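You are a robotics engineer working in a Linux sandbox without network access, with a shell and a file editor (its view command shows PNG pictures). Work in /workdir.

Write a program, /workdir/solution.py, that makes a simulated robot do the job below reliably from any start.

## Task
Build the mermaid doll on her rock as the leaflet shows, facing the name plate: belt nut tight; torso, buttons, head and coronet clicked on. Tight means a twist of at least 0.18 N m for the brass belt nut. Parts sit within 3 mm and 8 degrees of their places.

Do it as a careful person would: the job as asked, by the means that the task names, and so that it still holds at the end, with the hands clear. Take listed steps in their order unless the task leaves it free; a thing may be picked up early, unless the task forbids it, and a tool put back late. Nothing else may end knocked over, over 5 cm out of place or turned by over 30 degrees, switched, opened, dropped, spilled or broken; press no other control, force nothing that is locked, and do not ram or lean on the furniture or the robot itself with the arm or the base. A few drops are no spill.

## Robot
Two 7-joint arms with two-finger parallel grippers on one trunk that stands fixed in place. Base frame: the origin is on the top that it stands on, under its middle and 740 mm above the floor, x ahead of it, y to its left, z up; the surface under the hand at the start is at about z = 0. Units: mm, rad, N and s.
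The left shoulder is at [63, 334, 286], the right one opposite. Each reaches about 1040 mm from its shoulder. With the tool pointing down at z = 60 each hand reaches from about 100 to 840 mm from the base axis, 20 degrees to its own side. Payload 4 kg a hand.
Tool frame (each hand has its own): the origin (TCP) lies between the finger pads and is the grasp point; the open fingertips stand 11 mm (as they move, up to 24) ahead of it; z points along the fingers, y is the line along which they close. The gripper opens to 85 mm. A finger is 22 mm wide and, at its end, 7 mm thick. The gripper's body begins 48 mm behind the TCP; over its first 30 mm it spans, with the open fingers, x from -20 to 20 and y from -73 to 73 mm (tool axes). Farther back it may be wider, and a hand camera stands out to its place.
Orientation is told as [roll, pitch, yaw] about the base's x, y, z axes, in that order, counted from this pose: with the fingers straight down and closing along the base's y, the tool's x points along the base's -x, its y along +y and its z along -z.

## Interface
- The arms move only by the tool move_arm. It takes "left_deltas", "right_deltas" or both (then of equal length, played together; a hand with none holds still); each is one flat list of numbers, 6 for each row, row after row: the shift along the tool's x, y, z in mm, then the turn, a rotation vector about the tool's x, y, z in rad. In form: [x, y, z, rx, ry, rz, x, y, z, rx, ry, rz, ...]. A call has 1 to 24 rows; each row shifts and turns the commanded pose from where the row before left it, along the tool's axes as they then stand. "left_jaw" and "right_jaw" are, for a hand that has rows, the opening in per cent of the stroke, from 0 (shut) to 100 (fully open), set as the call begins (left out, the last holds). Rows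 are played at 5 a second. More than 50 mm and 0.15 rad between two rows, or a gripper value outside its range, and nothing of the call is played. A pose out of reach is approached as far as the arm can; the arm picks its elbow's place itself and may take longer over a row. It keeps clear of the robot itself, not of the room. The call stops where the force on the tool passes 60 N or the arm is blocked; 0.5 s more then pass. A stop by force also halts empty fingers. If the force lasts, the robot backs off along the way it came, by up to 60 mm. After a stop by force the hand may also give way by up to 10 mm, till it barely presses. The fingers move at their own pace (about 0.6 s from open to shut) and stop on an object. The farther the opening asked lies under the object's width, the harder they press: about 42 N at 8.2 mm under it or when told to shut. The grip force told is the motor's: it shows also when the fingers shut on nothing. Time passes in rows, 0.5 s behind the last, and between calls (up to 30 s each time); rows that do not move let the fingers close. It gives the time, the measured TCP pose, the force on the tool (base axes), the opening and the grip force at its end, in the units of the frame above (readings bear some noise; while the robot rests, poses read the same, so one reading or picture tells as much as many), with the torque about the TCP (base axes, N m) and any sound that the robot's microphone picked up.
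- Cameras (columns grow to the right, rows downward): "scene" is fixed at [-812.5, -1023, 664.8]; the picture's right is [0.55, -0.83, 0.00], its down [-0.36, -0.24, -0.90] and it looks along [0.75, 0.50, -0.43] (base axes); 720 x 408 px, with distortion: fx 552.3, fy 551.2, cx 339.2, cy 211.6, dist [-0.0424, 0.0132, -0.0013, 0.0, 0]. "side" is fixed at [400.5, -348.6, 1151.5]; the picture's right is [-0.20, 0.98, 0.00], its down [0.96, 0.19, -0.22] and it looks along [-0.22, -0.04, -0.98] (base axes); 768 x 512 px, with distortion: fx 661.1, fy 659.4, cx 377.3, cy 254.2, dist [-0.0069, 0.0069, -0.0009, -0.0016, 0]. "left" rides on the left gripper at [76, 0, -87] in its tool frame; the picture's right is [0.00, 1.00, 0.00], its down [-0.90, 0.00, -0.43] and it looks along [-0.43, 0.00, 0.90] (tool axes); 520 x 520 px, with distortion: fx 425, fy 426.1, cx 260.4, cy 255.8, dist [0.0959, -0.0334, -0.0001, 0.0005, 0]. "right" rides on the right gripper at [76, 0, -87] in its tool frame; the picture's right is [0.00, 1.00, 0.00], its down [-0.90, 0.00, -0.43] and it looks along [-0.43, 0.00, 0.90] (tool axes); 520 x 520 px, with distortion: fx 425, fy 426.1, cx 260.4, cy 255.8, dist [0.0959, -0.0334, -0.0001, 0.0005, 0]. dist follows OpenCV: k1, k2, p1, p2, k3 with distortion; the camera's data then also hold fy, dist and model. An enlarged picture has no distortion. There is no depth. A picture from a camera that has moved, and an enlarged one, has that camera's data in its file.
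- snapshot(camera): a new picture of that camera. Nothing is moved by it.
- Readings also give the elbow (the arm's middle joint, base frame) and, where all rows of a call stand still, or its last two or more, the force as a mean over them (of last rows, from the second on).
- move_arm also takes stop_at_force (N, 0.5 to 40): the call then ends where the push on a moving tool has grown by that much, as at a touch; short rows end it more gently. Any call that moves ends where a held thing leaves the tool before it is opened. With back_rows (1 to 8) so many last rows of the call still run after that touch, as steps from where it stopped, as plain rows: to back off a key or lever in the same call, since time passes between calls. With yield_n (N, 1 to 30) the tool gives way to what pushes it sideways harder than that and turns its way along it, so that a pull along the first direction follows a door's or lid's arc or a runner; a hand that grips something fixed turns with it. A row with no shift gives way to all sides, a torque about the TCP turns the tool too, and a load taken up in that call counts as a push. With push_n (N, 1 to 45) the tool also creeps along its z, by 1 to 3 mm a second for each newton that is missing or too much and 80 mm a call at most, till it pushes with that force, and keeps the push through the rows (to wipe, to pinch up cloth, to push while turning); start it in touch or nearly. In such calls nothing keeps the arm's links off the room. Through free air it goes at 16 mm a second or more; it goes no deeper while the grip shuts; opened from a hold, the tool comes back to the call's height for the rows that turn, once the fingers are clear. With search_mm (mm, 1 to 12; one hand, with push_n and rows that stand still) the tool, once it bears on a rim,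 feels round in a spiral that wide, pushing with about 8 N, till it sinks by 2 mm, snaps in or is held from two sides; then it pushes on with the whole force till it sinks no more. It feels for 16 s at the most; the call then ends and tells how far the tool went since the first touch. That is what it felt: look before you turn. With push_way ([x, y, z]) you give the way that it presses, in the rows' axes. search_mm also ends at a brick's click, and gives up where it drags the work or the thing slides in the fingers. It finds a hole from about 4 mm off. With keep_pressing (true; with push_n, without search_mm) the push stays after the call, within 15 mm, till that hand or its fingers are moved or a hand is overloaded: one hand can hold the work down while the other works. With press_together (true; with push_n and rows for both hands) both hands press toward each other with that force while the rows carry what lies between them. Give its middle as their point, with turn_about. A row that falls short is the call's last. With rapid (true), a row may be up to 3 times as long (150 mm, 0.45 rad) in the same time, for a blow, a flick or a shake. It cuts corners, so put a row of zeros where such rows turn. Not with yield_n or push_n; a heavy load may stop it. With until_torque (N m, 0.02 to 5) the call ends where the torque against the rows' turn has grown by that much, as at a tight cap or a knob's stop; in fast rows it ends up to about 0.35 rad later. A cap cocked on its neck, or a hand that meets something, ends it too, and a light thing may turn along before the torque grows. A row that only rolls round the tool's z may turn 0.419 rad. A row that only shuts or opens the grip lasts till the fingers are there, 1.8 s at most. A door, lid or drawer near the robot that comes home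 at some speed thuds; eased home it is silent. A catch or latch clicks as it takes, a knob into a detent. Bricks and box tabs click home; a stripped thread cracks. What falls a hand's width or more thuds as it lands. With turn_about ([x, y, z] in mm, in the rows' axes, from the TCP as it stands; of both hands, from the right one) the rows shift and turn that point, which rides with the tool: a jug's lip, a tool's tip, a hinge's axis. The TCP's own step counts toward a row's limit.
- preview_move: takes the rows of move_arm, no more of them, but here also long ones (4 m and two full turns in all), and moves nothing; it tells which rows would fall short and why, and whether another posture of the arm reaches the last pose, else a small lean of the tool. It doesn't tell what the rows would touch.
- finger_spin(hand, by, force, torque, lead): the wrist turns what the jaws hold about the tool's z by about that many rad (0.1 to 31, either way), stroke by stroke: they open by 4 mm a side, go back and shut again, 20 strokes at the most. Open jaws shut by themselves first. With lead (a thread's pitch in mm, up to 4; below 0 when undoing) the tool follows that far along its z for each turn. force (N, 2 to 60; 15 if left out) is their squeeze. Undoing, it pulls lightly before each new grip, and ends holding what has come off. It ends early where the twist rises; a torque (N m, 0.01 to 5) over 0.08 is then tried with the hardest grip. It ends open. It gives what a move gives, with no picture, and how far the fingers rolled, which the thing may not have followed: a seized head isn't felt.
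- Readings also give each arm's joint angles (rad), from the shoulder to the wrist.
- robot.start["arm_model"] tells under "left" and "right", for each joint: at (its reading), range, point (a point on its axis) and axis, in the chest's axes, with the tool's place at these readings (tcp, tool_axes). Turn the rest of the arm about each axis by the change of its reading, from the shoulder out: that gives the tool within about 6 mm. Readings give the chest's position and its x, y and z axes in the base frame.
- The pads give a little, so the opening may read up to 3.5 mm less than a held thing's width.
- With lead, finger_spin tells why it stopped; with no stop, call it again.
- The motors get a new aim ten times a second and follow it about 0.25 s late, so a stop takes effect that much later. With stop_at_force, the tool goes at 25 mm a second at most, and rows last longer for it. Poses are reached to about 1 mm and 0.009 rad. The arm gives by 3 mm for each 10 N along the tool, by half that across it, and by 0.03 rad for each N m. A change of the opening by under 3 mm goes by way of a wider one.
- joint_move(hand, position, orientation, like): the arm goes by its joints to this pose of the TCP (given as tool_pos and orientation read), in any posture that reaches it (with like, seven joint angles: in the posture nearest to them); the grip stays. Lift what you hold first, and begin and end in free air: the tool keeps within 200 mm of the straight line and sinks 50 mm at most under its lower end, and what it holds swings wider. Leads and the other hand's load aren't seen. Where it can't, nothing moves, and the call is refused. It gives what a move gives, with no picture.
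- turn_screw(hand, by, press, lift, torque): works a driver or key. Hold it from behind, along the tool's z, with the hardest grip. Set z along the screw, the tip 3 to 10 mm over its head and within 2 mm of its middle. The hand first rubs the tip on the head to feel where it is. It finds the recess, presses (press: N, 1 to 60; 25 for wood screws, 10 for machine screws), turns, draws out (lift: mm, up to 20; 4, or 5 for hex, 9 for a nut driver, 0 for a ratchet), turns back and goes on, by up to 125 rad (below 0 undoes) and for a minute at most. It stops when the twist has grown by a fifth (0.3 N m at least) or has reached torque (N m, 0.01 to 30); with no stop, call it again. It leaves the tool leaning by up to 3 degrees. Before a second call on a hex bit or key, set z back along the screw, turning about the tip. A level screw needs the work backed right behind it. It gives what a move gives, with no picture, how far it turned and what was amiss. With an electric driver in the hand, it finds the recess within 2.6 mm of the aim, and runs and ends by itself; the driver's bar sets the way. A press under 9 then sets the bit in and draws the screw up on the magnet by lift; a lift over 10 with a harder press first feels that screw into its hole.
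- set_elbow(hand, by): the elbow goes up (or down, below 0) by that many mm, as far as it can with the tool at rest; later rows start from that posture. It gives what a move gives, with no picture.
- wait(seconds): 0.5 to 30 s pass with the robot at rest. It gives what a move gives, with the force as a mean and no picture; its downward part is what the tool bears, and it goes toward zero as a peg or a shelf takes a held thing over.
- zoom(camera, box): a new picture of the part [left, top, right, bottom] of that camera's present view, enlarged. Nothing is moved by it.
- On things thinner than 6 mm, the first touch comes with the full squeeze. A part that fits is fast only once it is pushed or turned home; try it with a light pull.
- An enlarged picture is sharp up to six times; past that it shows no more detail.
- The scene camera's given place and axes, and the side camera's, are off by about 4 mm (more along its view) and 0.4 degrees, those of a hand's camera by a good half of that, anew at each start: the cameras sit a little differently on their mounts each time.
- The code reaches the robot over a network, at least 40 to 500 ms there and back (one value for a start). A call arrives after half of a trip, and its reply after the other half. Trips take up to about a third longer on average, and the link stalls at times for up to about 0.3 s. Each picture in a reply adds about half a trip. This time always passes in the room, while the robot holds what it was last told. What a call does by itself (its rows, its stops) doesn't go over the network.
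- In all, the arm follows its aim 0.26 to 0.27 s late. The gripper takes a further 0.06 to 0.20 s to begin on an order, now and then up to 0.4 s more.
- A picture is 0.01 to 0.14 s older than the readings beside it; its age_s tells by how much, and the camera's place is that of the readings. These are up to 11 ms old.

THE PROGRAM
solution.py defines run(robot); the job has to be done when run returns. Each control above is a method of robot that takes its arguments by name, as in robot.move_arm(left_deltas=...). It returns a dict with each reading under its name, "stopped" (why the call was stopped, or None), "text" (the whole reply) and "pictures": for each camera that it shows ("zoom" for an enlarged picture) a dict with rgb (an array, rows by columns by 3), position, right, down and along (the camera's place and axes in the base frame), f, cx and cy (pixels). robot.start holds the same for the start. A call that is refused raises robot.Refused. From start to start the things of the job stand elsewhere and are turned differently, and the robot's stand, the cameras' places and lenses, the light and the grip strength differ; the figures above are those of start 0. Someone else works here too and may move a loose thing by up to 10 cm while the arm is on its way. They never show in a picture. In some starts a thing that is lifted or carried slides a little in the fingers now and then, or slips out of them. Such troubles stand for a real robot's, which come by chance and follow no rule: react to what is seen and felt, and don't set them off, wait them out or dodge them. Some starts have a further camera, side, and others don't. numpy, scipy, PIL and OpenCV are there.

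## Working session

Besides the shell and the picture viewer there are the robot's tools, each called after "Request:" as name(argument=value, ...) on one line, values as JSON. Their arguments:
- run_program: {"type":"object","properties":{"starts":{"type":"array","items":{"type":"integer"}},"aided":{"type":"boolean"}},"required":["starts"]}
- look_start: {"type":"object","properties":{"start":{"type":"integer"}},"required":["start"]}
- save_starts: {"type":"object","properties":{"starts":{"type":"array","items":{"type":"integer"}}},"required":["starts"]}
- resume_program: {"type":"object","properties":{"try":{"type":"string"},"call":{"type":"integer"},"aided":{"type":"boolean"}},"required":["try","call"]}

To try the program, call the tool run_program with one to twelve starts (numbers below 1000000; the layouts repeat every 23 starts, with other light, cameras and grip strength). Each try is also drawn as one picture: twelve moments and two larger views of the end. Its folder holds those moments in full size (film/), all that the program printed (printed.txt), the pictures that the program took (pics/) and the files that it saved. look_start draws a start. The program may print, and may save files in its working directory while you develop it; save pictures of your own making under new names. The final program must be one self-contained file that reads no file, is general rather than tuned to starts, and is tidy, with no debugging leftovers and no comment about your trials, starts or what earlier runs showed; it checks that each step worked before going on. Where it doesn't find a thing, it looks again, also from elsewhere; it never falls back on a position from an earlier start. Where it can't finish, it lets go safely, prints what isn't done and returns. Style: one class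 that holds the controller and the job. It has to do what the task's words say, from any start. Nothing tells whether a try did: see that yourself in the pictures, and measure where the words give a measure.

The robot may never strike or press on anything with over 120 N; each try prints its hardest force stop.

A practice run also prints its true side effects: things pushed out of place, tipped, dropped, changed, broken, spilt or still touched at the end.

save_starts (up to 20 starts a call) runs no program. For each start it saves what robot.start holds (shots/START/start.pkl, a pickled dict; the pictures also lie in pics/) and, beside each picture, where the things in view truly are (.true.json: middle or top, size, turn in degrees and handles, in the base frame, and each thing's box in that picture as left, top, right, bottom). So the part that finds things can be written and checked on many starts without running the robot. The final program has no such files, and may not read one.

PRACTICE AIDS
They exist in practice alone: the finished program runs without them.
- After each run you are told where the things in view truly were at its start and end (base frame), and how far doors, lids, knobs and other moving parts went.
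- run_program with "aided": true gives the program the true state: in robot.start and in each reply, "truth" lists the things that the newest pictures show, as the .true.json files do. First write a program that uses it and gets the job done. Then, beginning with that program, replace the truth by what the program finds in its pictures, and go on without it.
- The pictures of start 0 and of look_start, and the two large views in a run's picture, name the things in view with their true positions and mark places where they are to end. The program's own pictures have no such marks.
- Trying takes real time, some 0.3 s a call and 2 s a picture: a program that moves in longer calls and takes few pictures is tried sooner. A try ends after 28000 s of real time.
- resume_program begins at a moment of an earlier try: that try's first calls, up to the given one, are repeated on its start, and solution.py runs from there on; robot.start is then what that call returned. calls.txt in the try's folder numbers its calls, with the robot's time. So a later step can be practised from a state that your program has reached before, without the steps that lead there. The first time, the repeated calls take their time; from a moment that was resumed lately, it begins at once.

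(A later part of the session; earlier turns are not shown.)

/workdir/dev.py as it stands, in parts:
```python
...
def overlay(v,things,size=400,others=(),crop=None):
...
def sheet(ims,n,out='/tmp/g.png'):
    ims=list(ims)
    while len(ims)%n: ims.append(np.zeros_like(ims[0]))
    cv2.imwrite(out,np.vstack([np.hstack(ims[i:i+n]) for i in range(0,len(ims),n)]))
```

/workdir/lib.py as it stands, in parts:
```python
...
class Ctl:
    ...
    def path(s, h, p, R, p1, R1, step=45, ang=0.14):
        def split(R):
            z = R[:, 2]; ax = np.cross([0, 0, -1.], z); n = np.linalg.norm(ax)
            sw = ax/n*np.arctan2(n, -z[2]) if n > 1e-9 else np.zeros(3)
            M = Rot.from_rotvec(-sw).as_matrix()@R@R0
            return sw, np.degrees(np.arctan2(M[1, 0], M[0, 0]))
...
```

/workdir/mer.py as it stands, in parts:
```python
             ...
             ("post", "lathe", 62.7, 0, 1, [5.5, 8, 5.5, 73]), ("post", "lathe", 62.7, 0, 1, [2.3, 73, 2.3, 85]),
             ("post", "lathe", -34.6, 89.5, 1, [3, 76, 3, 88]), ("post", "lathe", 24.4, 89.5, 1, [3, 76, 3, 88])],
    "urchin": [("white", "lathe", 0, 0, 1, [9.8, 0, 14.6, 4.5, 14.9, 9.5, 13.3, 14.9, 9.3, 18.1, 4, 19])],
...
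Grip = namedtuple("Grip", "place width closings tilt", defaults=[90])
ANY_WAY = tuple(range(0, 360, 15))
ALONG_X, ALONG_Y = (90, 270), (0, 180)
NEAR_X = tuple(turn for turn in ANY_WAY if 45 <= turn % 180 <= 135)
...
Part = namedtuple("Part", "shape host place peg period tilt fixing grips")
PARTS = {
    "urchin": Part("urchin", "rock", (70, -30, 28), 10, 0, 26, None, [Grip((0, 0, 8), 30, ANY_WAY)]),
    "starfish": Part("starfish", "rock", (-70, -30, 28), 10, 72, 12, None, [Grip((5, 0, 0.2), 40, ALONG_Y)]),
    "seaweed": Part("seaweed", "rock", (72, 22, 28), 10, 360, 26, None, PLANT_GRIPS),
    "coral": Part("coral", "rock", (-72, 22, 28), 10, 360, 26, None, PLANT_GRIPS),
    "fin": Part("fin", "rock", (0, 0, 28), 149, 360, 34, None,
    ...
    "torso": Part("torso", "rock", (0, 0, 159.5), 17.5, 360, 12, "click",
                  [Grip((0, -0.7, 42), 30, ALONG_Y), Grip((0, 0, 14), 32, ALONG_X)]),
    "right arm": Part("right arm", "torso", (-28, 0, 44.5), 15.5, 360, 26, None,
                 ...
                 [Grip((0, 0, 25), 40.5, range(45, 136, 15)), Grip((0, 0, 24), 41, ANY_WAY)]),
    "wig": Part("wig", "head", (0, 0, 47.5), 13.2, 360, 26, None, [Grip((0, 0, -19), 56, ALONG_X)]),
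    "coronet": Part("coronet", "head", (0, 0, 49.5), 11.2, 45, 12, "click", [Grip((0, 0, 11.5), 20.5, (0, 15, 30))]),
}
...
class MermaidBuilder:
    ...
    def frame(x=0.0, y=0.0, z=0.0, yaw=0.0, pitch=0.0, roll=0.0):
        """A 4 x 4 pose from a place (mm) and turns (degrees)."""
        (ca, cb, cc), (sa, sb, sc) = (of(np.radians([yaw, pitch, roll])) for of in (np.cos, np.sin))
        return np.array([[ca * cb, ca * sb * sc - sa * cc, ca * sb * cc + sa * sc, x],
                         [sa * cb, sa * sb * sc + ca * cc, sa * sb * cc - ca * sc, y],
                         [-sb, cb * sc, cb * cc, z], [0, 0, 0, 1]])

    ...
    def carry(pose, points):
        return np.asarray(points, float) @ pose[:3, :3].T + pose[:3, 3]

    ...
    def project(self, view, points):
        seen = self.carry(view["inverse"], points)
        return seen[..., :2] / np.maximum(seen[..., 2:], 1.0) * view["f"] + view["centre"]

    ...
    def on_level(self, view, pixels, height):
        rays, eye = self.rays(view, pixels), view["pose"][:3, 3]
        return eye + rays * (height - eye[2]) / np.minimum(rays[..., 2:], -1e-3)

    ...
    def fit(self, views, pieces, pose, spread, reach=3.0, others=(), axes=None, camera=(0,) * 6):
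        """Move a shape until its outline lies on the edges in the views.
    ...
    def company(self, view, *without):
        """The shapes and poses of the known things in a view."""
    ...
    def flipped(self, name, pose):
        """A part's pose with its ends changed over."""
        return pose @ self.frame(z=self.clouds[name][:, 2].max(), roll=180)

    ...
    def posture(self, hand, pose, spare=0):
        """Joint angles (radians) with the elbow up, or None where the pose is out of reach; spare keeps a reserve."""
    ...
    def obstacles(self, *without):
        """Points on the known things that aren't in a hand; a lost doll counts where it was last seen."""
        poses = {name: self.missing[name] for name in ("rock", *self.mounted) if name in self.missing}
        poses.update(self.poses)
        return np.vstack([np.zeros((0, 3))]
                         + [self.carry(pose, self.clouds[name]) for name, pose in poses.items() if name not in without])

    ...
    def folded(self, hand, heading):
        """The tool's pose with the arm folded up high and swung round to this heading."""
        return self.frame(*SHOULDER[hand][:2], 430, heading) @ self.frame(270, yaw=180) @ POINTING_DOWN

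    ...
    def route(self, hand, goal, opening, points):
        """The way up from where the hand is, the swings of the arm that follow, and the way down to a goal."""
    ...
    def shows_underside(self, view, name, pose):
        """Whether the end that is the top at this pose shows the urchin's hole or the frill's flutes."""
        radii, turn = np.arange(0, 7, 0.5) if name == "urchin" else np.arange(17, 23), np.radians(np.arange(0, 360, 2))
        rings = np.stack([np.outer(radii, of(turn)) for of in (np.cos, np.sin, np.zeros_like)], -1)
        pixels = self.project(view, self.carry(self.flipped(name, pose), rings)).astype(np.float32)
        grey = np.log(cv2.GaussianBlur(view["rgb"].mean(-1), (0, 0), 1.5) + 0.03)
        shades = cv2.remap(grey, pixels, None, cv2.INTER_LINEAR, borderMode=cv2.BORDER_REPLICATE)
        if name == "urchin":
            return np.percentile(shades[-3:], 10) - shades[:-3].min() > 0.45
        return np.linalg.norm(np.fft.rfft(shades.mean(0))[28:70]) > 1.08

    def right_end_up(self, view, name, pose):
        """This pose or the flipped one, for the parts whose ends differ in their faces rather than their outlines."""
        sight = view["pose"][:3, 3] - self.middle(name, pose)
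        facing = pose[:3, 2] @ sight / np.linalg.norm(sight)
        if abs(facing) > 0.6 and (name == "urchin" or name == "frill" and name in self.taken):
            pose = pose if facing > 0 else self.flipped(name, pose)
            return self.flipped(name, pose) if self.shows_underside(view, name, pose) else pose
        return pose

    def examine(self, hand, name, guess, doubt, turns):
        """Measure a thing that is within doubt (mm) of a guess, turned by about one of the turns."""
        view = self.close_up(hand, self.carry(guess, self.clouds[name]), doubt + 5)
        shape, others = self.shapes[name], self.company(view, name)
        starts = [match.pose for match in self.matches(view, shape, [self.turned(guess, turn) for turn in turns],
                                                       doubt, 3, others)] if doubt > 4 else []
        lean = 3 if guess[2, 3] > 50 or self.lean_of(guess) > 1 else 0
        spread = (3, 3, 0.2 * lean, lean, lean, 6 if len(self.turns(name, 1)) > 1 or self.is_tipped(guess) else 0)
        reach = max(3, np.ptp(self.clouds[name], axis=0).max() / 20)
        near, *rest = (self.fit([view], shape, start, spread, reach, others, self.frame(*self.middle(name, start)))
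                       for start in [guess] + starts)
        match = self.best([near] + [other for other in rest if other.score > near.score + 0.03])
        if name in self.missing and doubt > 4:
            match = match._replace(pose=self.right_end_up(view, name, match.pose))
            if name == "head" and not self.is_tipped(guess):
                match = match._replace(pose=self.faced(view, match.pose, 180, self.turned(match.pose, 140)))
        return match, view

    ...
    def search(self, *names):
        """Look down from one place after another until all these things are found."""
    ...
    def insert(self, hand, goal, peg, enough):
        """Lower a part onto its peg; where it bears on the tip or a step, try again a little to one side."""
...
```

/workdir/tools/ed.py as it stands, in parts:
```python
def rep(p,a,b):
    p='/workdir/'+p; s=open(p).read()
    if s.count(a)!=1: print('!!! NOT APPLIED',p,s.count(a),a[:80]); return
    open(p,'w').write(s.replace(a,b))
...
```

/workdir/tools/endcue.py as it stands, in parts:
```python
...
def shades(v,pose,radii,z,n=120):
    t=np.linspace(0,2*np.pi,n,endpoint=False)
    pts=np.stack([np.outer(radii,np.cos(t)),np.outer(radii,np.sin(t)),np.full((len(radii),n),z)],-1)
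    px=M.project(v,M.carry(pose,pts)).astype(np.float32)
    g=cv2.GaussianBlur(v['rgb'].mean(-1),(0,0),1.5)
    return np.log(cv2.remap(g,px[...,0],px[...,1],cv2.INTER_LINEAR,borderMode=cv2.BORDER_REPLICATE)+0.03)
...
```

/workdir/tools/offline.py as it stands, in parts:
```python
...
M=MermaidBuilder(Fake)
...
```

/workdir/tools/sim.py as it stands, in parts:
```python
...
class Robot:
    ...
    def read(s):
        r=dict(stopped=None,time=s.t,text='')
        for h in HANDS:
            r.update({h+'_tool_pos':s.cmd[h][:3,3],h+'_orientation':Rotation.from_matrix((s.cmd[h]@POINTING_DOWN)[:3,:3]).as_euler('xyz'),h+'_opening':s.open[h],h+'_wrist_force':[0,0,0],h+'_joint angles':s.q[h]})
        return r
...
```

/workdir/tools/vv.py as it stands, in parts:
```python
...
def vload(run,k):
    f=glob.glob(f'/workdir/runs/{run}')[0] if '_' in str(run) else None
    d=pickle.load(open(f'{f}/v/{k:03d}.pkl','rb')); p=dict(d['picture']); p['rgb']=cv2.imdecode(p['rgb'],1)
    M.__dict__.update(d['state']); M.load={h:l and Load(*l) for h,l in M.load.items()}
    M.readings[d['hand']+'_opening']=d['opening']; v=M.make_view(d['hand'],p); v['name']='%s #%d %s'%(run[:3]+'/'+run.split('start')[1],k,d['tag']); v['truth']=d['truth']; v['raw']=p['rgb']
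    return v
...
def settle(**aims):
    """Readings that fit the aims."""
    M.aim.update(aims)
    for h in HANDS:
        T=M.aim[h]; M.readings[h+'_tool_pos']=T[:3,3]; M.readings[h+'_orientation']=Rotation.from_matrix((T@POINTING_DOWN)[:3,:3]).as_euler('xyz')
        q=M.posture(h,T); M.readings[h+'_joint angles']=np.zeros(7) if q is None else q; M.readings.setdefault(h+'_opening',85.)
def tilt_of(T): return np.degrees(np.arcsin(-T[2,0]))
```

View /tmp/g.png

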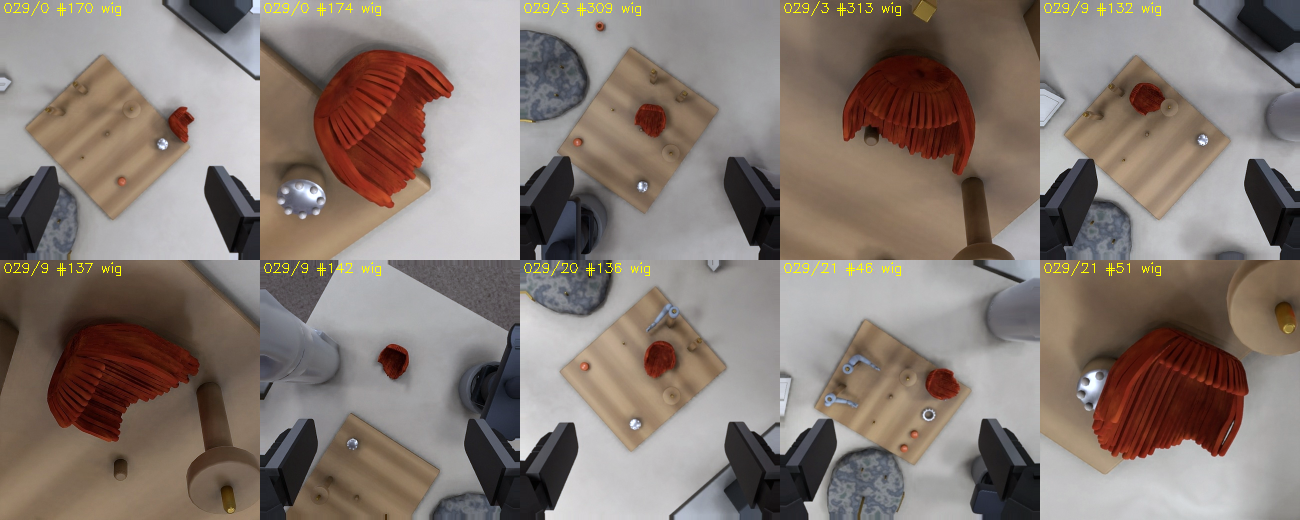

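```bash
cd /workdir; e(){ echo "--- $1 $2"; ./le 029_start$1 "$2" | grep -v "SLIDE.*False\|NOT UPR\|'drop'" | sed 's/cpu [0-9]* //' | tail -n +3| head -${3:-17}; }; e 11 wig; e 0 "right arm"; e 0 "left arm"; e 3 "left arm"; e 11 "left arm"; e 20 "left arm"; e 14 "right arm"; e 21 "right arm"; cd tools; python3 vv.py 5 260 029_start13 n 28 o 32 n 029_start3 151 155 157 159 029_start16 28 102 029_start11 o 42 52
```

```text
--- 11 wig
1028 LYING #165-170 [ 250.  -226.4   21.4] lean 44 [([250, -226, 21], -153
1028 grasp left cost 31 tilt 15 w 56 lean 44
1049 SET_DOWN
1063 set [ 327.4 -292.3   36.3] lean 35 False
1105 LYING #175-180 [ 342.  -282.7   14.5] lean 46 [([342, -283, 13], -52
1105 grasp left cost 24 tilt -15 w 56 lean 46
1160 INSPECT #189 0.86 height -0.4 lean 0 turn -0.1 xy [ 0.  -0.2]
1474 INSPECT #245 0.82 height -0.7 lean 0 turn 1.7 xy [0.3 0.1]
1486 END real 1826 cpu 231
--- 0 right arm
213 grasp right cost 16 tilt 6 w 16 lean 6
219 the has moved.
220 grasp right cost 17 tilt 0 w 16 lean 13
239 the rock is not where it was.
246 recognise rock True [35.1 34.9 27.5 45.2 45.5 29.4]
270 INSPECT #57 0.27 height 0.8 lean 0 turn 1.5 xy [ 0.  -0.6]
--- 0 left arm
320 LYING #61-66 [ 302.3 -706.6    9.9] lean 71 [([303, -707, 10], -179
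320 grasp right cost 59 tilt 15 w 16 lean 71
369 INSPECT #75 0.35 height 0.2 lean 0 turn -3.4 xy [0.2 0.1]
--- 3 left arm
703 grasp left cost 22 tilt -0 w 16 lean 10
761 INSPECT #144 0.44 height 0.2 lean 0 turn 0.4 xy [0.2 0.3]
--- 11 left arm
631 grasp left cost 14 tilt 6 w 16 lean 6
692 INSPECT #102 07 height 24.7 lean 4 turn -5.4 xy [0.4 0.5]
692 PUSH_DOWN
692 poke left tilt -0
714 INSPECT #104 0.11 height 7.8 lean 2.8 turn -1.9 xy [-0.1 -0.2]
714 PUSH_DOWN
714 poke left tilt -0
724 INSPECT #106 0.21 height 9 lean 3.5 turn -0.9 xy [0.2 0.1]
724 PUSH_DOWN
724 poke left tilt -0
733 INSPECT #108 0.19 height 9 lean 3 turn 0.8 xy [0.1 0.1]
733 PUSH_DOWN
733 poke left tilt -0
742 INSPECT #110 09 height 8.3 lean 3 turn 0.8 xy [0.1 0.2]
742 PUSH_DOWN
742 poke left tilt -0
752 INSPECT #112 0.41 height 0.2 lean 0 turn -2 xy [-0.   0.2]
--- 20 left arm
244 grasp right cost 15 tilt 5 w 16 lean 5
282 INSPECT #60 0.20 height 14 lean 2.7 turn -1.7 xy [0.1 0.2]
282 PUSH_DOWN
282 poke right tilt -0
304 INSPECT #62 06 height 6.2 lean 4.1 turn -0.6 xy [-0.   0.4]
304 PUSH_DOWN
304 poke right tilt -0
326 INSPECT #64 0.31 height 1 lean 0 turn -1.6 xy [-0.1  0.7]
--- 14 right arm
526 LYING #83-87 none [([328, -117, 60], -120
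546 LYING #88-92 none [([328, -117, 60], -120
568 grasp left cost 14 tilt 1 w 16 lean 2
588 SET_DOWN
612 set [ 325.6 -337.1   49.1] lean 18 False
664 LYING #99-104 [ 341.4 -346.9    7.9] lean 58 [([342, -346, 7], 23
664 grasp left cost 55 tilt -42 w 11 lean 58
728 a move was stopped: stopped in row 23 (left hand): the force on the tool changed by as much as was asked
849 the does not go down on its peg.
883 INSPECT #144 0.32 height 0.5 lean 0 turn 1.2 xy [ 0.2 -0.6]
--- 21 right arm
844 set [ 225.2 -320.    43.2] lean 29 False
894 LYING #100-105 [ 224.4 -324.8   20.8] lean 81 [([225, -324, 22], -10
894 grasp left cost 14 tilt 0 w 11 lean 81
931 SET_DOWN
938 the left arm finds no way there.
941 DROP at [244.4 -93.9 164.3]
968 LYING #110-115 [ 254.2 -101.2   11.5] lean 48 [([255, -103, 18], 11
968 grasp left cost 10 tilt 0 w 16 lean 48
979 the fingers met something on their way to the.
983 grasp left cost 10 tilt -0 w 19 lean 56
1006 the fingers met something on their way to the.
1011 grasp left cost 208 tilt 0 w 11 lean 62
1041 SET_DOWN
1054 set [ 249.8 -301.7    5.3] lean 60 False
1101 LYING #124-129 [ 248.5 -334.5    6.3] lean 58 [([249, -334, 7], 15
1101 grasp left cost 61 tilt -42 w 11 lean 58
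1172 INSPECT #138 0.28 height 1.1 lean 0 turn 0.9 xy [-0.3 -0.7]
```

View /tmp/g.png

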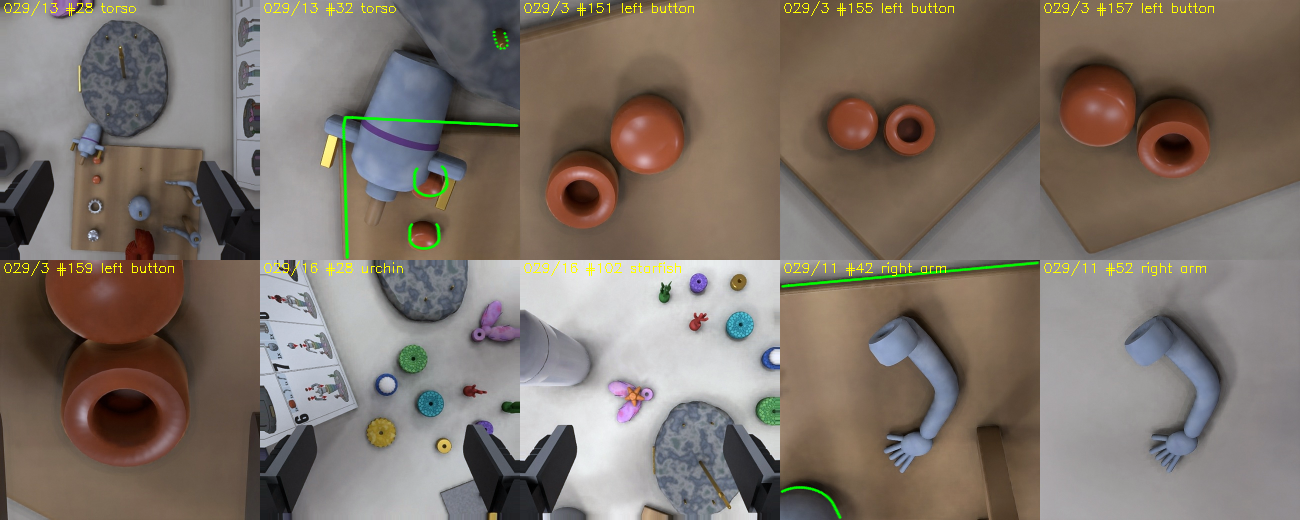

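```bash
cd /workdir; grep -n -B3 -A3 "finds no way" runs/029_start5/log.txt | head -14 | cut -c1-200; sed -n 76,92p runs/029_start5/calls.txt | cut -c1-250; grep -n -A8 "FAILED urchin" runs/029_start5/log.txt | cut -c1-150;  grep -c "finds no way" runs/02[789]*/log.txt | grep -v ":0"; cat > /tmp/t.py <<'E'
import sys; sys.path.insert(0,'/workdir/tools')
from vv import *
for run,ks in (('029_start5',(37,38,39,40)),):
  for k in ks:
    v=vload(run,k); T=v['tool']; print(k,T[:3,3].round(),T[:3,2].round(2),M.posture(v['side'],T))
# tray pegs and disc
for k,pts in ((137,((120,268),(226,275),(190,262))),):
    v=vload('029_start9',k)
ims=[overlay(vload(r,k),M.company(vload(r,k)),520) for r,k in (('029_start9',137),('029_start3',313))]
v=vload('028_start475',206); ims.append(overlay(v,M.company(v),520,crop=(np.array([150,190.]),110)))
for px in ((87,203),(124,167)): print(M.carry(np.linalg.inv(M.poses['tray']),M.on_level(v,np.array(px)*520/420,16)))
sheet(ims,3)
E
python3 /tmp/t.py
```

```text
43-[92 197s]  load #37 0.61/0.61 [-0.   0.2  0.1  0.   1.7  1.3] w 29.6 to seat 
44-[94 202s]  SET_DOWN urchin
45-[95 202s]  load #38 0.60/0.63 [ 0.7 -0.  -0.  -0.  -0.5 -0.1] w 29.6 to seat [293.7 383.8  64. ]
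46:[96 205s] Setback: the right arm finds no way there.
47-[96 205s] == urchin real 196 cpu 16
48-[96 205s]  SET_DOWN urchin
49-[97 205s]  load #39 0.48/0.52 [ 0.1 -0.1 -0.  -0.  -0.3 -0.1] w 29.6 to seat [223.2 379.6 251.4]
50:[98 206s] Setback: the right arm finds no way there.
51-[98 206s] == urchin real 199 cpu 17
52-[98 206s]  SET_DOWN urchin
53-[99 206s]  load #40 0.48/0.52 [ 0.  -0.  -0.  -0.  -0.3 -0. ] w 29.6 to seat [223.7 379.9 252.3]
54:[100 208s] Setback: the right arm finds no way there.
55-[100 208s] == urchin real 203 cpu 17
56-[100 208s]  SET_DOWN urchin
76 154.7 s zoom
77 157.2 s move_arm
78 157.4 s zoom
79 160.2 s move_arm
80 166.4 s joint_move
81 167.8 s move_arm
82 169.6 s move_arm
83 173.9 s joint_move
84 178.2 s joint_move
85 187.2 s joint_move
86 189.6 s move_arm
87 189.8 s zoom
88 193.2 s move_arm
89 193.3 s zoom
90 195.2 s move_arm
91 197.0 s move_arm
92 197.1 s zoom
111:[117 220s] FAILED urchin
112-[117 220s] == starfish real 243 cpu 23
113-[117 220s]  grasp starfish right cost 9 tilt 0 w 40 lean 0
114-[118 222s]  jaws 52: w 52.6 grip 0 dz 0.3 [0.1 0.4 0.5]
115-[121 232s]  examine #57 r starfish 0.74 [265.1 341.2   0. ] 12 d [-0.4 -0.1  0.   0.   0.  -0.3]
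116-[123 236s]  examine #58 r starfish 0.64 [265.1 341.1   0. ] 12 d [-0.  -0.1  0.   0.   0.   0. ]
117-[125 240s]  jaws -45: w 40.2 grip 28 dz 1.5 [-0.4  0.3  2.6]
118-[126 240s]  load #59 0.63/0.63 [ 0.8 -0.   0.   0.6  0.4  0.7] w 40.2 to seat 
119-[129 246s]  DROP starfish at [261.2 338.5  66.9]
runs/027_start239/log.txt:14
runs/029_start16/log.txt:1
runs/029_start21/log.txt:1
runs/029_start5/log.txt:20
37 [530. 410.  26.] [ 0.2  0.7 -0.7] [ 0.9  1.3  0.   0.9 -1.   0.3 -1.9]
38 [529. 410.  99.] [ 0.2  0.7 -0.7] [ 0.9  1.2  0.   0.9 -0.8  0.4 -2.1]
39 [459. 408. 289.] [ 0.2  0.6 -0.8] [ 1.   1.   0.   0.5 -0.2  1.1 -2.8]
40 [460. 408. 290.] [ 0.2  0.6 -0.8] [ 1.   1.   0.   0.5 -0.2  1.1 -2.8]
[-64.7   0.2  16. ]
[-0.4  0.1 16. ]
```

View /tmp/g.png

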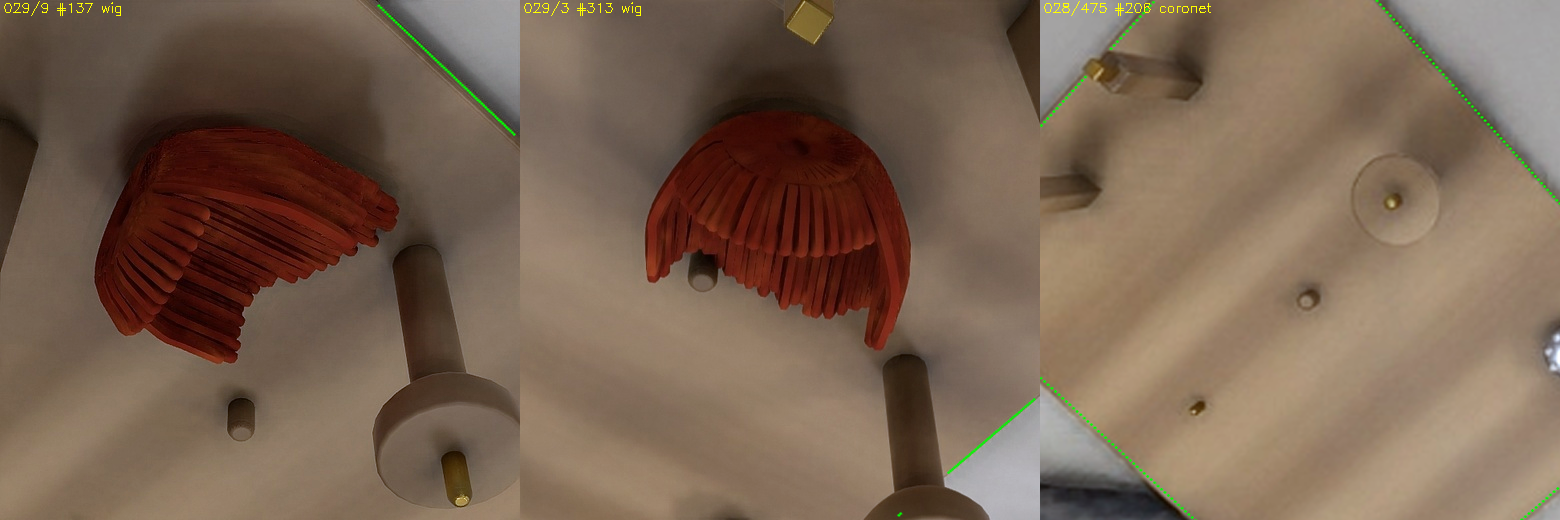

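```bash
cd /workdir; sed -n 93,102p runs/029_start5/calls.txt | cut -c1-250; cat > /tmp/t.py <<'E'
import sys; sys.path.insert(0,'/workdir/tools')
from vv import *
np.set_printoptions(precision=2,suppress=True,linewidth=200)
v=vload('029_start5',56); 
for h,T in M.failed: print(h,T[:3,3].round(),T[:3,2].round(2),'tilt %.0f'%tilt_of(T),M.posture(h,T))
settle(right=v['tool'],left=M.folded('left',105))
for h,T in M.failed[:4]:
    r,s,f=M.route(h,T,30,M.obstacles()); print([(x[:3,3].round(),M.posture(h,x)) for x in s])
for run in ('029_start21','029_start16'):
    k=len(glob.glob(f'/workdir/runs/{run}/v/*')); v=vload(run,k); print(run)
    for h,T in M.failed[:5]: print(h,T[:3,3].round(),T[:3,2].round(2),'tilt %.0f'%tilt_of(T),M.posture(h,T))
E
python3 /tmp/t.py; grep -h -B2 "finds no way" runs/029_start16/log.txt runs/029_start21/log.txt | cut -c1-150
```

```text
93 199.1 s move_arm
94 201.9 s move_arm
95 202.1 s zoom
96 204.6 s move_arm
97 204.8 s zoom
98 206.1 s move_arm
99 206.4 s zoom
100 207.8 s move_arm
101 208.0 s zoom
102 208.8 s zoom
right [152. 454.  70.] [-0.33  0.58 -0.74] tilt -42 [ 1.26  1.1   0.    1.06 -0.94  0.66  1.51]
right [248.  37.  21.] [-0.73 -0.07  0.68] tilt -47 None
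right [152. 454.  70.] [-0.33  0.58 -0.74] tilt -42 [ 1.26  1.1   0.    1.06 -0.94  0.66  1.51]
right [248.  37.  21.] [-0.73 -0.07  0.68] tilt -47 None
right [152. 454.  70.] [-0.33  0.58 -0.74] tilt -42 [ 1.26  1.1   0.    1.06 -0.94  0.66  1.51]
right [248.  37.  21.] [-0.72 -0.07  0.69] tilt -46 None
right [152. 454.  70.] [-0.33  0.58 -0.74] tilt -42 [ 1.26  1.1   0.    1.06 -0.94  0.66  1.51]
right [248.  37.  21.] [-0.72 -0.07  0.69] tilt -46 None
right [152. 454.  70.] [-0.33  0.58 -0.74] tilt -42 [ 1.26  1.1   0.    1.06 -0.94  0.66  1.51]
right [248.  37.  20.] [-0.72 -0.07  0.69] tilt -46 None
right [152. 454.  70.] [-0.33  0.58 -0.74] tilt -42 [ 1.26  1.1   0.    1.06 -0.94  0.66  1.51]
right [248.  37.  20.] [-0.72 -0.07  0.7 ] tilt -46 None
right [152. 454.  70.] [-0.33  0.58 -0.74] tilt -42 [ 1.26  1.1   0.    1.06 -0.94  0.66  1.51]
right [248.  37.  20.] [-0.71 -0.07  0.7 ] tilt -46 None
right [152. 454.  70.] [-0.33  0.58 -0.74] tilt -42 [ 1.26  1.1   0.    1.06 -0.94  0.66  1.51]
right [248.  37.  20.] [-0.71 -0.07  0.7 ] tilt -46 None
right [152. 454.  70.] [-0.33  0.58 -0.74] tilt -42 [ 1.26  1.1   0.    1.06 -0.94  0.66  1.51]
right [152. 454.  70.] [-0.33  0.58 -0.74] tilt -42 [ 1.26  1.1   0.    1.06 -0.94  0.66  1.51]
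right [152. 454.  70.] [-0.33  0.58 -0.74] tilt -42 [ 1.26  1.1   0.    1.06 -0.94  0.66  1.51]
right [152. 454.  70.] [-0.33  0.58 -0.74] tilt -42 [ 1.26  1.1   0.    1.06 -0.94  0.66  1.51]
right [152. 454.  70.] [-0.33  0.58 -0.74] tilt -42 [ 1.26  1.1   0.    1.06 -0.94  0.66  1.51]
right [152. 454.  70.] [-0.33  0.58 -0.74] tilt -42 [ 1.26  1.1   0.    1.06 -0.94  0.66  1.51]
right [152. 454.  70.] [-0.35  0.61 -0.71] tilt -45 [ 1.24  1.1   0.    1.11 -1.07  0.65  1.65]
right [152. 454.  70.] [-0.35  0.61 -0.71] tilt -45 [ 1.24  1.1   0.    1.11 -1.07  0.65  1.65]
right [152. 454.  70.] [-0.35  0.61 -0.71] tilt -45 [ 1.24  1.1   0.    1.11 -1.07  0.65  1.65]
right [152. 454.  70.] [-0.35  0.61 -0.71] tilt -45 [ 1.24  1.1   0.    1.11 -1.07  0.65  1.65]
[(array([222., 454., 290.]), array([ 1.19,  1.07,  0.  ,  0.32, -0.48,  1.37,  0.91]))]
[600 1393s]  SET_DOWN fin
[601 1393s]  load #186 0.71/0.71 [ 0.1  0.  -0.  -0.1 -0.1 -0.1] w 30.0 to seat [ -7.7 124.8  61. ]
[602 1396s] Setback: the right arm finds no way there.
--
[372 931s]  SET_DOWN right arm
[373 931s]  load #109 0.37/0.38 [-0.   0.   0.   0.   0.1 -0.1] w 10.9 to seat [ -47.5 -428.8  -94.1]
[374 938s] Setback: the left arm finds no way there.Traceback (most recent call last):
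  File "/tmp/t.py", line 8, in <module>
    r,s,f=M.route(h,T,30,M.obstacles()); print([(x[:3,3].round(),M.posture(h,x)) for x in s])
          ~~~~~~~^^^^^^^^^^^^^^^^^^^^^^
  File "/workdir/mer.py", line 885, in route
    raise Setback("there is no free way for the %s hand" % hand)
mer.Setback: there is no free way for the right hand
```

```bash
cd /workdir; cat > tools/stats.py <<'E'
import sys,re,glob,collections,numpy as np
S=collections.defaultdict(list); D=collections.defaultdict(list); L=collections.defaultdict(list); E=collections.defaultdict(list)
for f in sorted(glob.glob('/workdir/runs/%s*/log.txt'%sys.argv[1])):
    p=None; n=collections.Counter()
    for l in open(f):
        m=re.search(r'== (.*) real',l)
        if m: p=m[1]
        m=re.search(r'INSPECT #\d+ ([a-z ]+) (\S+) height (\S+) lean \S+ turn (\S+)',l)
        if m: S[m[1]].append([float(x) for x in m.groups()[1:]])
        m=re.search(r'doll #\d+ (\S+)',l)
        if m: D[p].append(float(m[1]))
        m=re.search(r'examine #\d+ . [a-z ]+ (\S+)',l)
        if m and p: E[p].append(float(m[1]))
        if 'lower left' in l: n[p]+=1
    for k in n: L[k].append(n[k])
for p,a in S.items():
    a=np.array(a); print('%-14s n%d insp %.2f-%.2f h %.1f..%.1f turn %.1f..%.1f doll>%.2f exam %s lowers %s'%(p[:14],len(a),a[:,0].min(),a[:,0].max(),a[:,1].min(),a[:,1].max(),a[:,2].min(),a[:,2].max(),min(D[p]),sorted(E[p])[:2],sorted(L[p])[-3:]))
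E
python3 tools/stats.py 028
```

```text
urchin         n12 insp 0.81-0.89 h -0.5..0.7 turn 0.0..0.0 doll>0.72 exam [0.02, 0.44] lowers [1, 1, 3]
starfish       n12 insp 0.85-0.88 h -0.3..1.3 turn -0.5..0.6 doll>0.74 exam [0.67, 0.67] lowers [1, 1, 1]
seaweed        n12 insp 0.70-0.77 h -0.8..1.5 turn -2.5..2.8 doll>0.54 exam [0.64, 0.67] lowers [1, 1, 1]
coral          n12 insp 0.81-0.88 h -0.9..0.6 turn -0.5..1.4 doll>0.62 exam [0.79, 0.81] lowers [1, 1, 1]
fin            n22 insp 0.17-0.77 h -0.3..24.7 turn -3.7..12.1 doll>0.70 exam [0.48, 0.51] lowers [2, 3, 4]
purple tail se n12 insp 0.69-0.80 h -0.3..0.8 turn 0.0..0.0 doll>0.66 exam [0.0, 0.73] lowers [1, 1, 2]
blue tail sect n12 insp 0.83-0.87 h 0.1..0.7 turn 0.0..0.0 doll>0.71 exam [0.77, 0.81] lowers [2, 2, 3]
teal tail sect n12 insp 0.84-0.87 h -0.8..0.3 turn 0.0..0.0 doll>0.68 exam [0.0, 0.75] lowers [2, 3, 3]
green tail sec n12 insp 0.83-0.87 h -0.9..0.1 turn 0.0..0.0 doll>0.68 exam [0.71, 0.77] lowers [2, 3, 3]
frill          n12 insp 0.67-0.78 h -0.2..1.0 turn 0.0..0.0 doll>0.63 exam [0.0, 0.02] lowers [2, 2, 3]
nut            n25 insp 0.53-0.72 h -0.6..6.3 turn 0.0..0.0 doll>0.65 exam [0.66, 0.66] lowers [1, 1, 1]
torso          n12 insp 0.61-0.67 h -0.4..0.2 turn -0.2..0.3 doll>0.63 exam [0.65, 0.65] lowers [1, 1, 1]
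right arm      n12 insp 0.35-0.67 h -0.1..1.6 turn -0.5..2.4 doll>0.62 exam [0.71, 0.72] lowers [2, 2, 4]
left arm       n14 insp 0.47-0.71 h 0.4..7.8 turn -2.0..0.6 doll>0.57 exam [0.7, 0.7] lowers [2, 2, 2]
right button   n12 insp 0.57-0.64 h -0.2..0.5 turn 0.0..0.0 doll>0.55 exam [0.65, 0.65] lowers [1, 1, 1]
left button    n13 insp 0.58-0.64 h 0.3..2.0 turn 0.0..0.0 doll>0.54 exam [0.66, 0.68] lowers [1, 1, 1]
necklace       n12 insp 0.60-0.83 h -0.5..1.7 turn -0.9..2.7 doll>0.56 exam [0.73, 0.75] lowers [1, 2, 4]
head           n12 insp 0.02-0.09 h -0.5..0.1 turn -0.4..1.0 doll>0.53 exam [0.63, 0.66] lowers [1, 1, 1]
wig            n12 insp 0.81-0.84 h -1.3..-0.2 turn -1.9..1.1 doll>0.53 exam [0.86, 0.86] lowers [1, 1, 7]
coronet        n11 insp 0.75-0.87 h -0.7..1.9 turn -0.6..1.6 doll>0.54 exam [0.71, 0.72] lowers [1, 1, 1]
```

```bash
cd /workdir; for f in runs/028*/log.txt; do n=$(awk '/== wig/{f=1} /== coronet/{f=0} f&&/lower left/' $f | wc -l); [ $n -gt 3 ] && { echo $f; awk '/== wig/{f=1} /== coronet/{f=0} f' $f | grep -v "jaws\|FORCE" | cut -c1-120 | tail -22; }; done; grep -H -B9 -A4 "PUSH_DOWN left button" runs/028*/log.txt | cut -c10-150
```

```text
runs/028_start470/log.txt
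[581 1413s]  examine #200 l wig 0.87 [ 269.6 -218.6   75. ] -99 d [ 0.7  2.1 -0.  -0.5 -0.   0.4]
[583 1417s]  examine #201 l wig 0.87 [ 269.8 -218.7   75.2] -98 d [ 0.1  0.3  0.3 -0.4 -0.1  0.9]
[586 1422s]  load #202 0.83/0.85 [-1.  -0.3 -0.1 -0.9  0.5  0.7] w 53.3 to seat 
[590 1434s]  doll #203 0.56 [-0.2  0.7 -0.  -0.  -0.  -0.1]
[591 1434s]  peg #204 [77.  0.] [-0.1  0.4 -0.  -0.  -0.   0. ]
[593 1437s]  load #205 0.86/0.88 [-0.1  0.  -0.  -0.   0.   0. ] w 53.3 to seat [ 1.7 -0.2 82.9]
[595 1442s]  load #206 0.81/0.83 [-0.  0. -0. -0.  0.  0.] w 53.3 to seat [ 2.  -1.3 16. ]
[596 1445s]  lower left 15.8 of 13 F [ 0.2  0.6 -0.3]
[598 1447s]  load #207 0.82/0.83 [-0.  -0.  -0.  -0.   0.  -0.1] w 53.3 to seat [-0.8  0.4 18.3]
[599 1450s]  lower left 16.1 of 13 F [0.4 0.2 0.3]
[601 1452s]  load #208 0.82/0.83 [-0. -0. -0. -0. -0. -0.] w 53.3 to seat [ 1.7  1.  18.8]
[602 1455s]  lower left 15.3 of 13 F [-0.4  0.7  0.5]
[604 1457s]  load #209 0.81/0.83 [ 0. -0. -0. -0. -0. -0.] w 53.3 to seat [ 1.6 -1.2 17.5]
[605 1460s]  lower left 16.1 of 13 F [-0.9 -0.6  0.2]
[607 1462s]  load #210 0.82/0.83 [ 0. -0. -0. -0. -0. -0.] w 53.3 to seat [ 3.2 -1.1 18.3]
[608 1465s]  lower left 16.2 of 13 F [0.4 0.2 0.3]
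[610 1467s]  load #211 0.81/0.82 [-0. -0. -0. -0.  0.  0.] w 53.3 to seat [ 2.2  0.4 18.3]
[611 1470s]  lower left 16.1 of 13 F [0.2 0.8 0.2]
[613 1472s]  load #212 0.81/0.83 [ 0.  -0.  -0.  -0.   0.  -0.1] w 53.3 to seat [ 2.2  1.  18.4]
[614 1477s]  lower left 0.3 of 13 F [0.3 0.3 3.6]
[618 1482s]  doll #213 0.54 [ 0.  -0.3  0.  -0.  -0.   0. ]
[619 1482s]  INSPECT #214 wig 0.84 height -0.2 lean 0.0 turn -0.2 xy [-0.1 -0.3]
start465/log.txt-[491 1004s]  load #176 0.45/0.53 [ 1.   0.2 -1.5 -0.1 -0.7 -0. ] w 16.3 to seat [-2.1 -1.8 11. ]
start465/log.txt-[492 1008s]  lower left 0.3 of 6 F [1.  2.1 0.6]
start465/log.txt-[493 1010s]    ['press'] move_arm stopped in row 8 (left hand): FORCE  F [-0.9  1.   2.6] w 16.3 z 236.1
start465/log.txt-[494 1013s]    ['press'] move_arm stopped in row 11 (left hand): FORCE  F [-0.6  1.6  3.1] w 16.3 z 235.3
start465/log.txt-[495 1017s]    ['press'] move_arm stopped in row 15 (left hand): FORCE  F [ 0.1 -1.1 -0.9] w 16.3 z 234.0
start465/log.txt-[495 1017s]  press False dz -3.5
start465/log.txt-[496 1018s]  jaws 24: w 24.0 grip 0 dz -0.1 [ 0.4  0.3 -1. ]
start465/log.txt-[499 1021s]  doll #177 0.66 [ 0.5  0.1 -0.  -0.  -0.  -0.2]
start465/log.txt-[500 1021s]  INSPECT #178 left button 0.59 height 2.0 lean 0.0 turn 0.0 xy [0.2 1. ]
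start465/log.txt:[500 1021s]  PUSH_DOWN left button
start465/log.txt-[500 1021s]  poke left tilt -6
start465/log.txt-[502 1026s]    ['push_down'] move_arm  {'heard': 'snap'} F [-0.2 -0.5  4.4] w 0.0 z 247.4
start465/log.txt-[502 1026s]  press True dz 0.0
start465/log.txt-[506 1029s]  doll #179 0.63 [-0.3  0.1 -0.  -0.  -0.  -0. ]
```

```bash
cd /workdir; cat > /tmp/e.py <<'E'
import sys; sys.path.insert(0,'/workdir/tools')
from ed import *
rep('src/03_shapes.py','''             ("post", "lathe", -34.6, 89.5, 1, [3, 76, 3, 88]),''','''             ("post", "lathe", 62.7, 0, 1, [14.5, 66, 14.5, 73]),
             ("post", "lathe", 0, 0, 1, [3.5, 8, 3.5, 21]), ("post", "lathe", -66, 0, 1, [2, 8, 2, 21]),
             ("post", "lathe", -34.6, 89.5, 1, [3, 76, 3, 88]),''')
rep('src/04_parts.py','''[Grip((0, -0.7, 42), 30, ALONG_Y), Grip((0, 0, 14), 32, ALONG_X)]),''','''[Grip((0, -0.7, 42), 30, ALONG_Y), Grip((0, 0, 14), 32, NEAR_X), Grip((0, 0, 14), 27, ANY_WAY)]),''')
rep('src/04_parts.py','''    "wig": Part("wig", "head", (0, 0, 47.5), 13.2, 360, 26, None, [Grip((0, 0, -19), 56, ALONG_X)]),''','''    "wig": Part("wig", "head", (0, 0, 47.5), 13.2, 360, 26, None,
                [Grip((0, 0, -19), 56, ALONG_X), Grip((0, 2.5, -15), 51, ANY_WAY)]),''')
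rep('src/60_find.py','''        """Whether the end that is the top at this pose shows the urchin's hole or the frill's flutes."""
        radii, turn = np.arange(0, 7, 0.5) if name == "urchin" else np.arange(17, 23), np.radians(np.arange(0, 360, 2))''','''        """Whether the end that is the top at this pose shows a part's hole or the frill's flutes."""
        radii, turn = np.arange(17, 23) if name == "frill" else np.arange(0, 7, 0.5), np.radians(np.arange(0, 360, 2))''')
rep('src/60_find.py','''        if name == "urchin":
            return np.percentile(shades[-3:], 10) - shades[:-3].min() > 0.45
        return np.linalg.norm(np.fft.rfft(shades.mean(0))[28:70]) > 1.08''','''        if name == "frill":
            return np.linalg.norm(np.fft.rfft(shades.mean(0))[28:70]) > 1.08
        return np.percentile(shades[-3:], 10) - shades[:-3].min() > 0.45''')
rep('src/60_find.py','''(name == "urchin" or name == "frill" and name in self.taken)''','''(PARTS[name].shape in ("urchin", "button") or name == "frill" and name in self.taken)''')
rep('src/60_find.py','''        if name in self.missing and doubt > 4:''','''        if name in PARTS and name in self.missing and doubt > 4:''')
E
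python3 /tmp/e.py; python3 build.py; awk 'length>120' mer.py; cat > /tmp/t.py <<'E'
import sys; sys.path.insert(0,'/workdir/tools')
from vv import *
import re
def val(view,name,pose):
    radii,turn=np.arange(0,7,0.5),np.radians(np.arange(0,360,2))
    rings = np.stack([np.outer(radii, of(turn)) for of in (np.cos, np.sin, np.zeros_like)], -1)
    pixels = M.project(view, M.carry(M.flipped(name, pose), rings)).astype(np.float32)
    grey = np.log(cv2.GaussianBlur(view["rgb"].mean(-1), (0, 0), 1.5) + 0.03)
    sh = cv2.remap(grey, pixels, None, cv2.INTER_LINEAR, borderMode=cv2.BORDER_REPLICATE)
    return np.percentile(sh[-3:],10)-sh[:-3].min(), np.median(sh[-4:])-np.median(sh[:6])
out=[]
for f in sorted(glob.glob('/workdir/runs/029*'))+sorted(glob.glob('/workdir/runs/028*'))[:5]:
    run=f.split('/')[-1]
    for k,name,x,y,z in re.findall(r'examine #(\d+) . (\w+ button) 0\.[4-9]\d \[ *(\S+) +(\S+) +([^ \]]+)',open(f+'/log.txt').read())[:8:2]:
        v=vload(run,int(k)); out.append('%s/%s %.2f %.2f'%(run[9:],k,*val(v,name,M.frame(float(x),float(y),float(z)))))
print(' | '.join(out))
for k in (149,150,151,155,156,157):
    v=vload('029_start3',k)
    for g in ((133.7,1.8),(154.3,-0.5)):
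        m=M.fit([v],M.shapes['button'],M.frame(*g,8),(3,3,0,0,0,0),4); print(k,g,'%.2f'%m.score,np.round(val(v,'left button',m.pose),2),end='; ')
E
python3 /tmp/t.py
```

```text
0/76 -0.03 -0.03 | 0/83 -0.02 -0.02 | 14/145 -0.06 -0.12 | 14/149 0.01 -0.18 | 14/153 -0.01 -0.06 | 14/157 -0.01 -0.05 | 20/65 -0.06 -0.15 | 20/72 -0.05 -0.12 | 21/139 -0.12 -0.05 | 21/147 -0.14 -0.06 | 21/151 -0.04 -0.03 | 21/155 -0.05 -0.03 | 3/145 -0.01 -0.04 | 3/152 0.00 -0.04 | 3/158 2.26 1.81 | 3/228 2.08 1.47 | 9/52 -0.02 -0.02 | 9/59 -0.07 -0.05 | 9/68 -0.07 -0.06 | 9/74 -0.05 -0.10 | 461/166 -0.05 -0.11 | 461/175 -0.04 -0.17 | 462/168 -0.05 -0.10 | 462/177 -0.08 -0.17 | 464/171 -0.11 -0.04 | 464/180 -0.08 -0.02 | 465/161 -0.11 -0.11 | 465/170 -0.07 -0.13 | 466/169 -0.07 -0.10 | 466/178 -0.06 -0.10
149 (133.7, 1.8) 0.62 [1.9 0.9]; 149 (154.3, -0.5) 0.73 [-0. -0.]; 150 (133.7, 1.8) 0.00 [0. 0.]; 150 (154.3, -0.5) 0.00 [0. 0.]; 151 (133.7, 1.8) 0.59 [1.9 1.5]; 151 (154.3, -0.5) 0.73 [-0. -0.]; 155 (133.7, 1.8) 0.78 [1.4 0.7]; 155 (154.3, -0.5) 0.77 [-0.1 -0. ]; 156 (133.7, 1.8) 0.00 [0.1 0.1]; 156 (154.3, -0.5) 0.00 [0. 0.]; 157 (133.7, 1.8) 0.56 [2.  1.1]; 157 (154.3, -0.5) 0.66 [-0.  0.]; 
```

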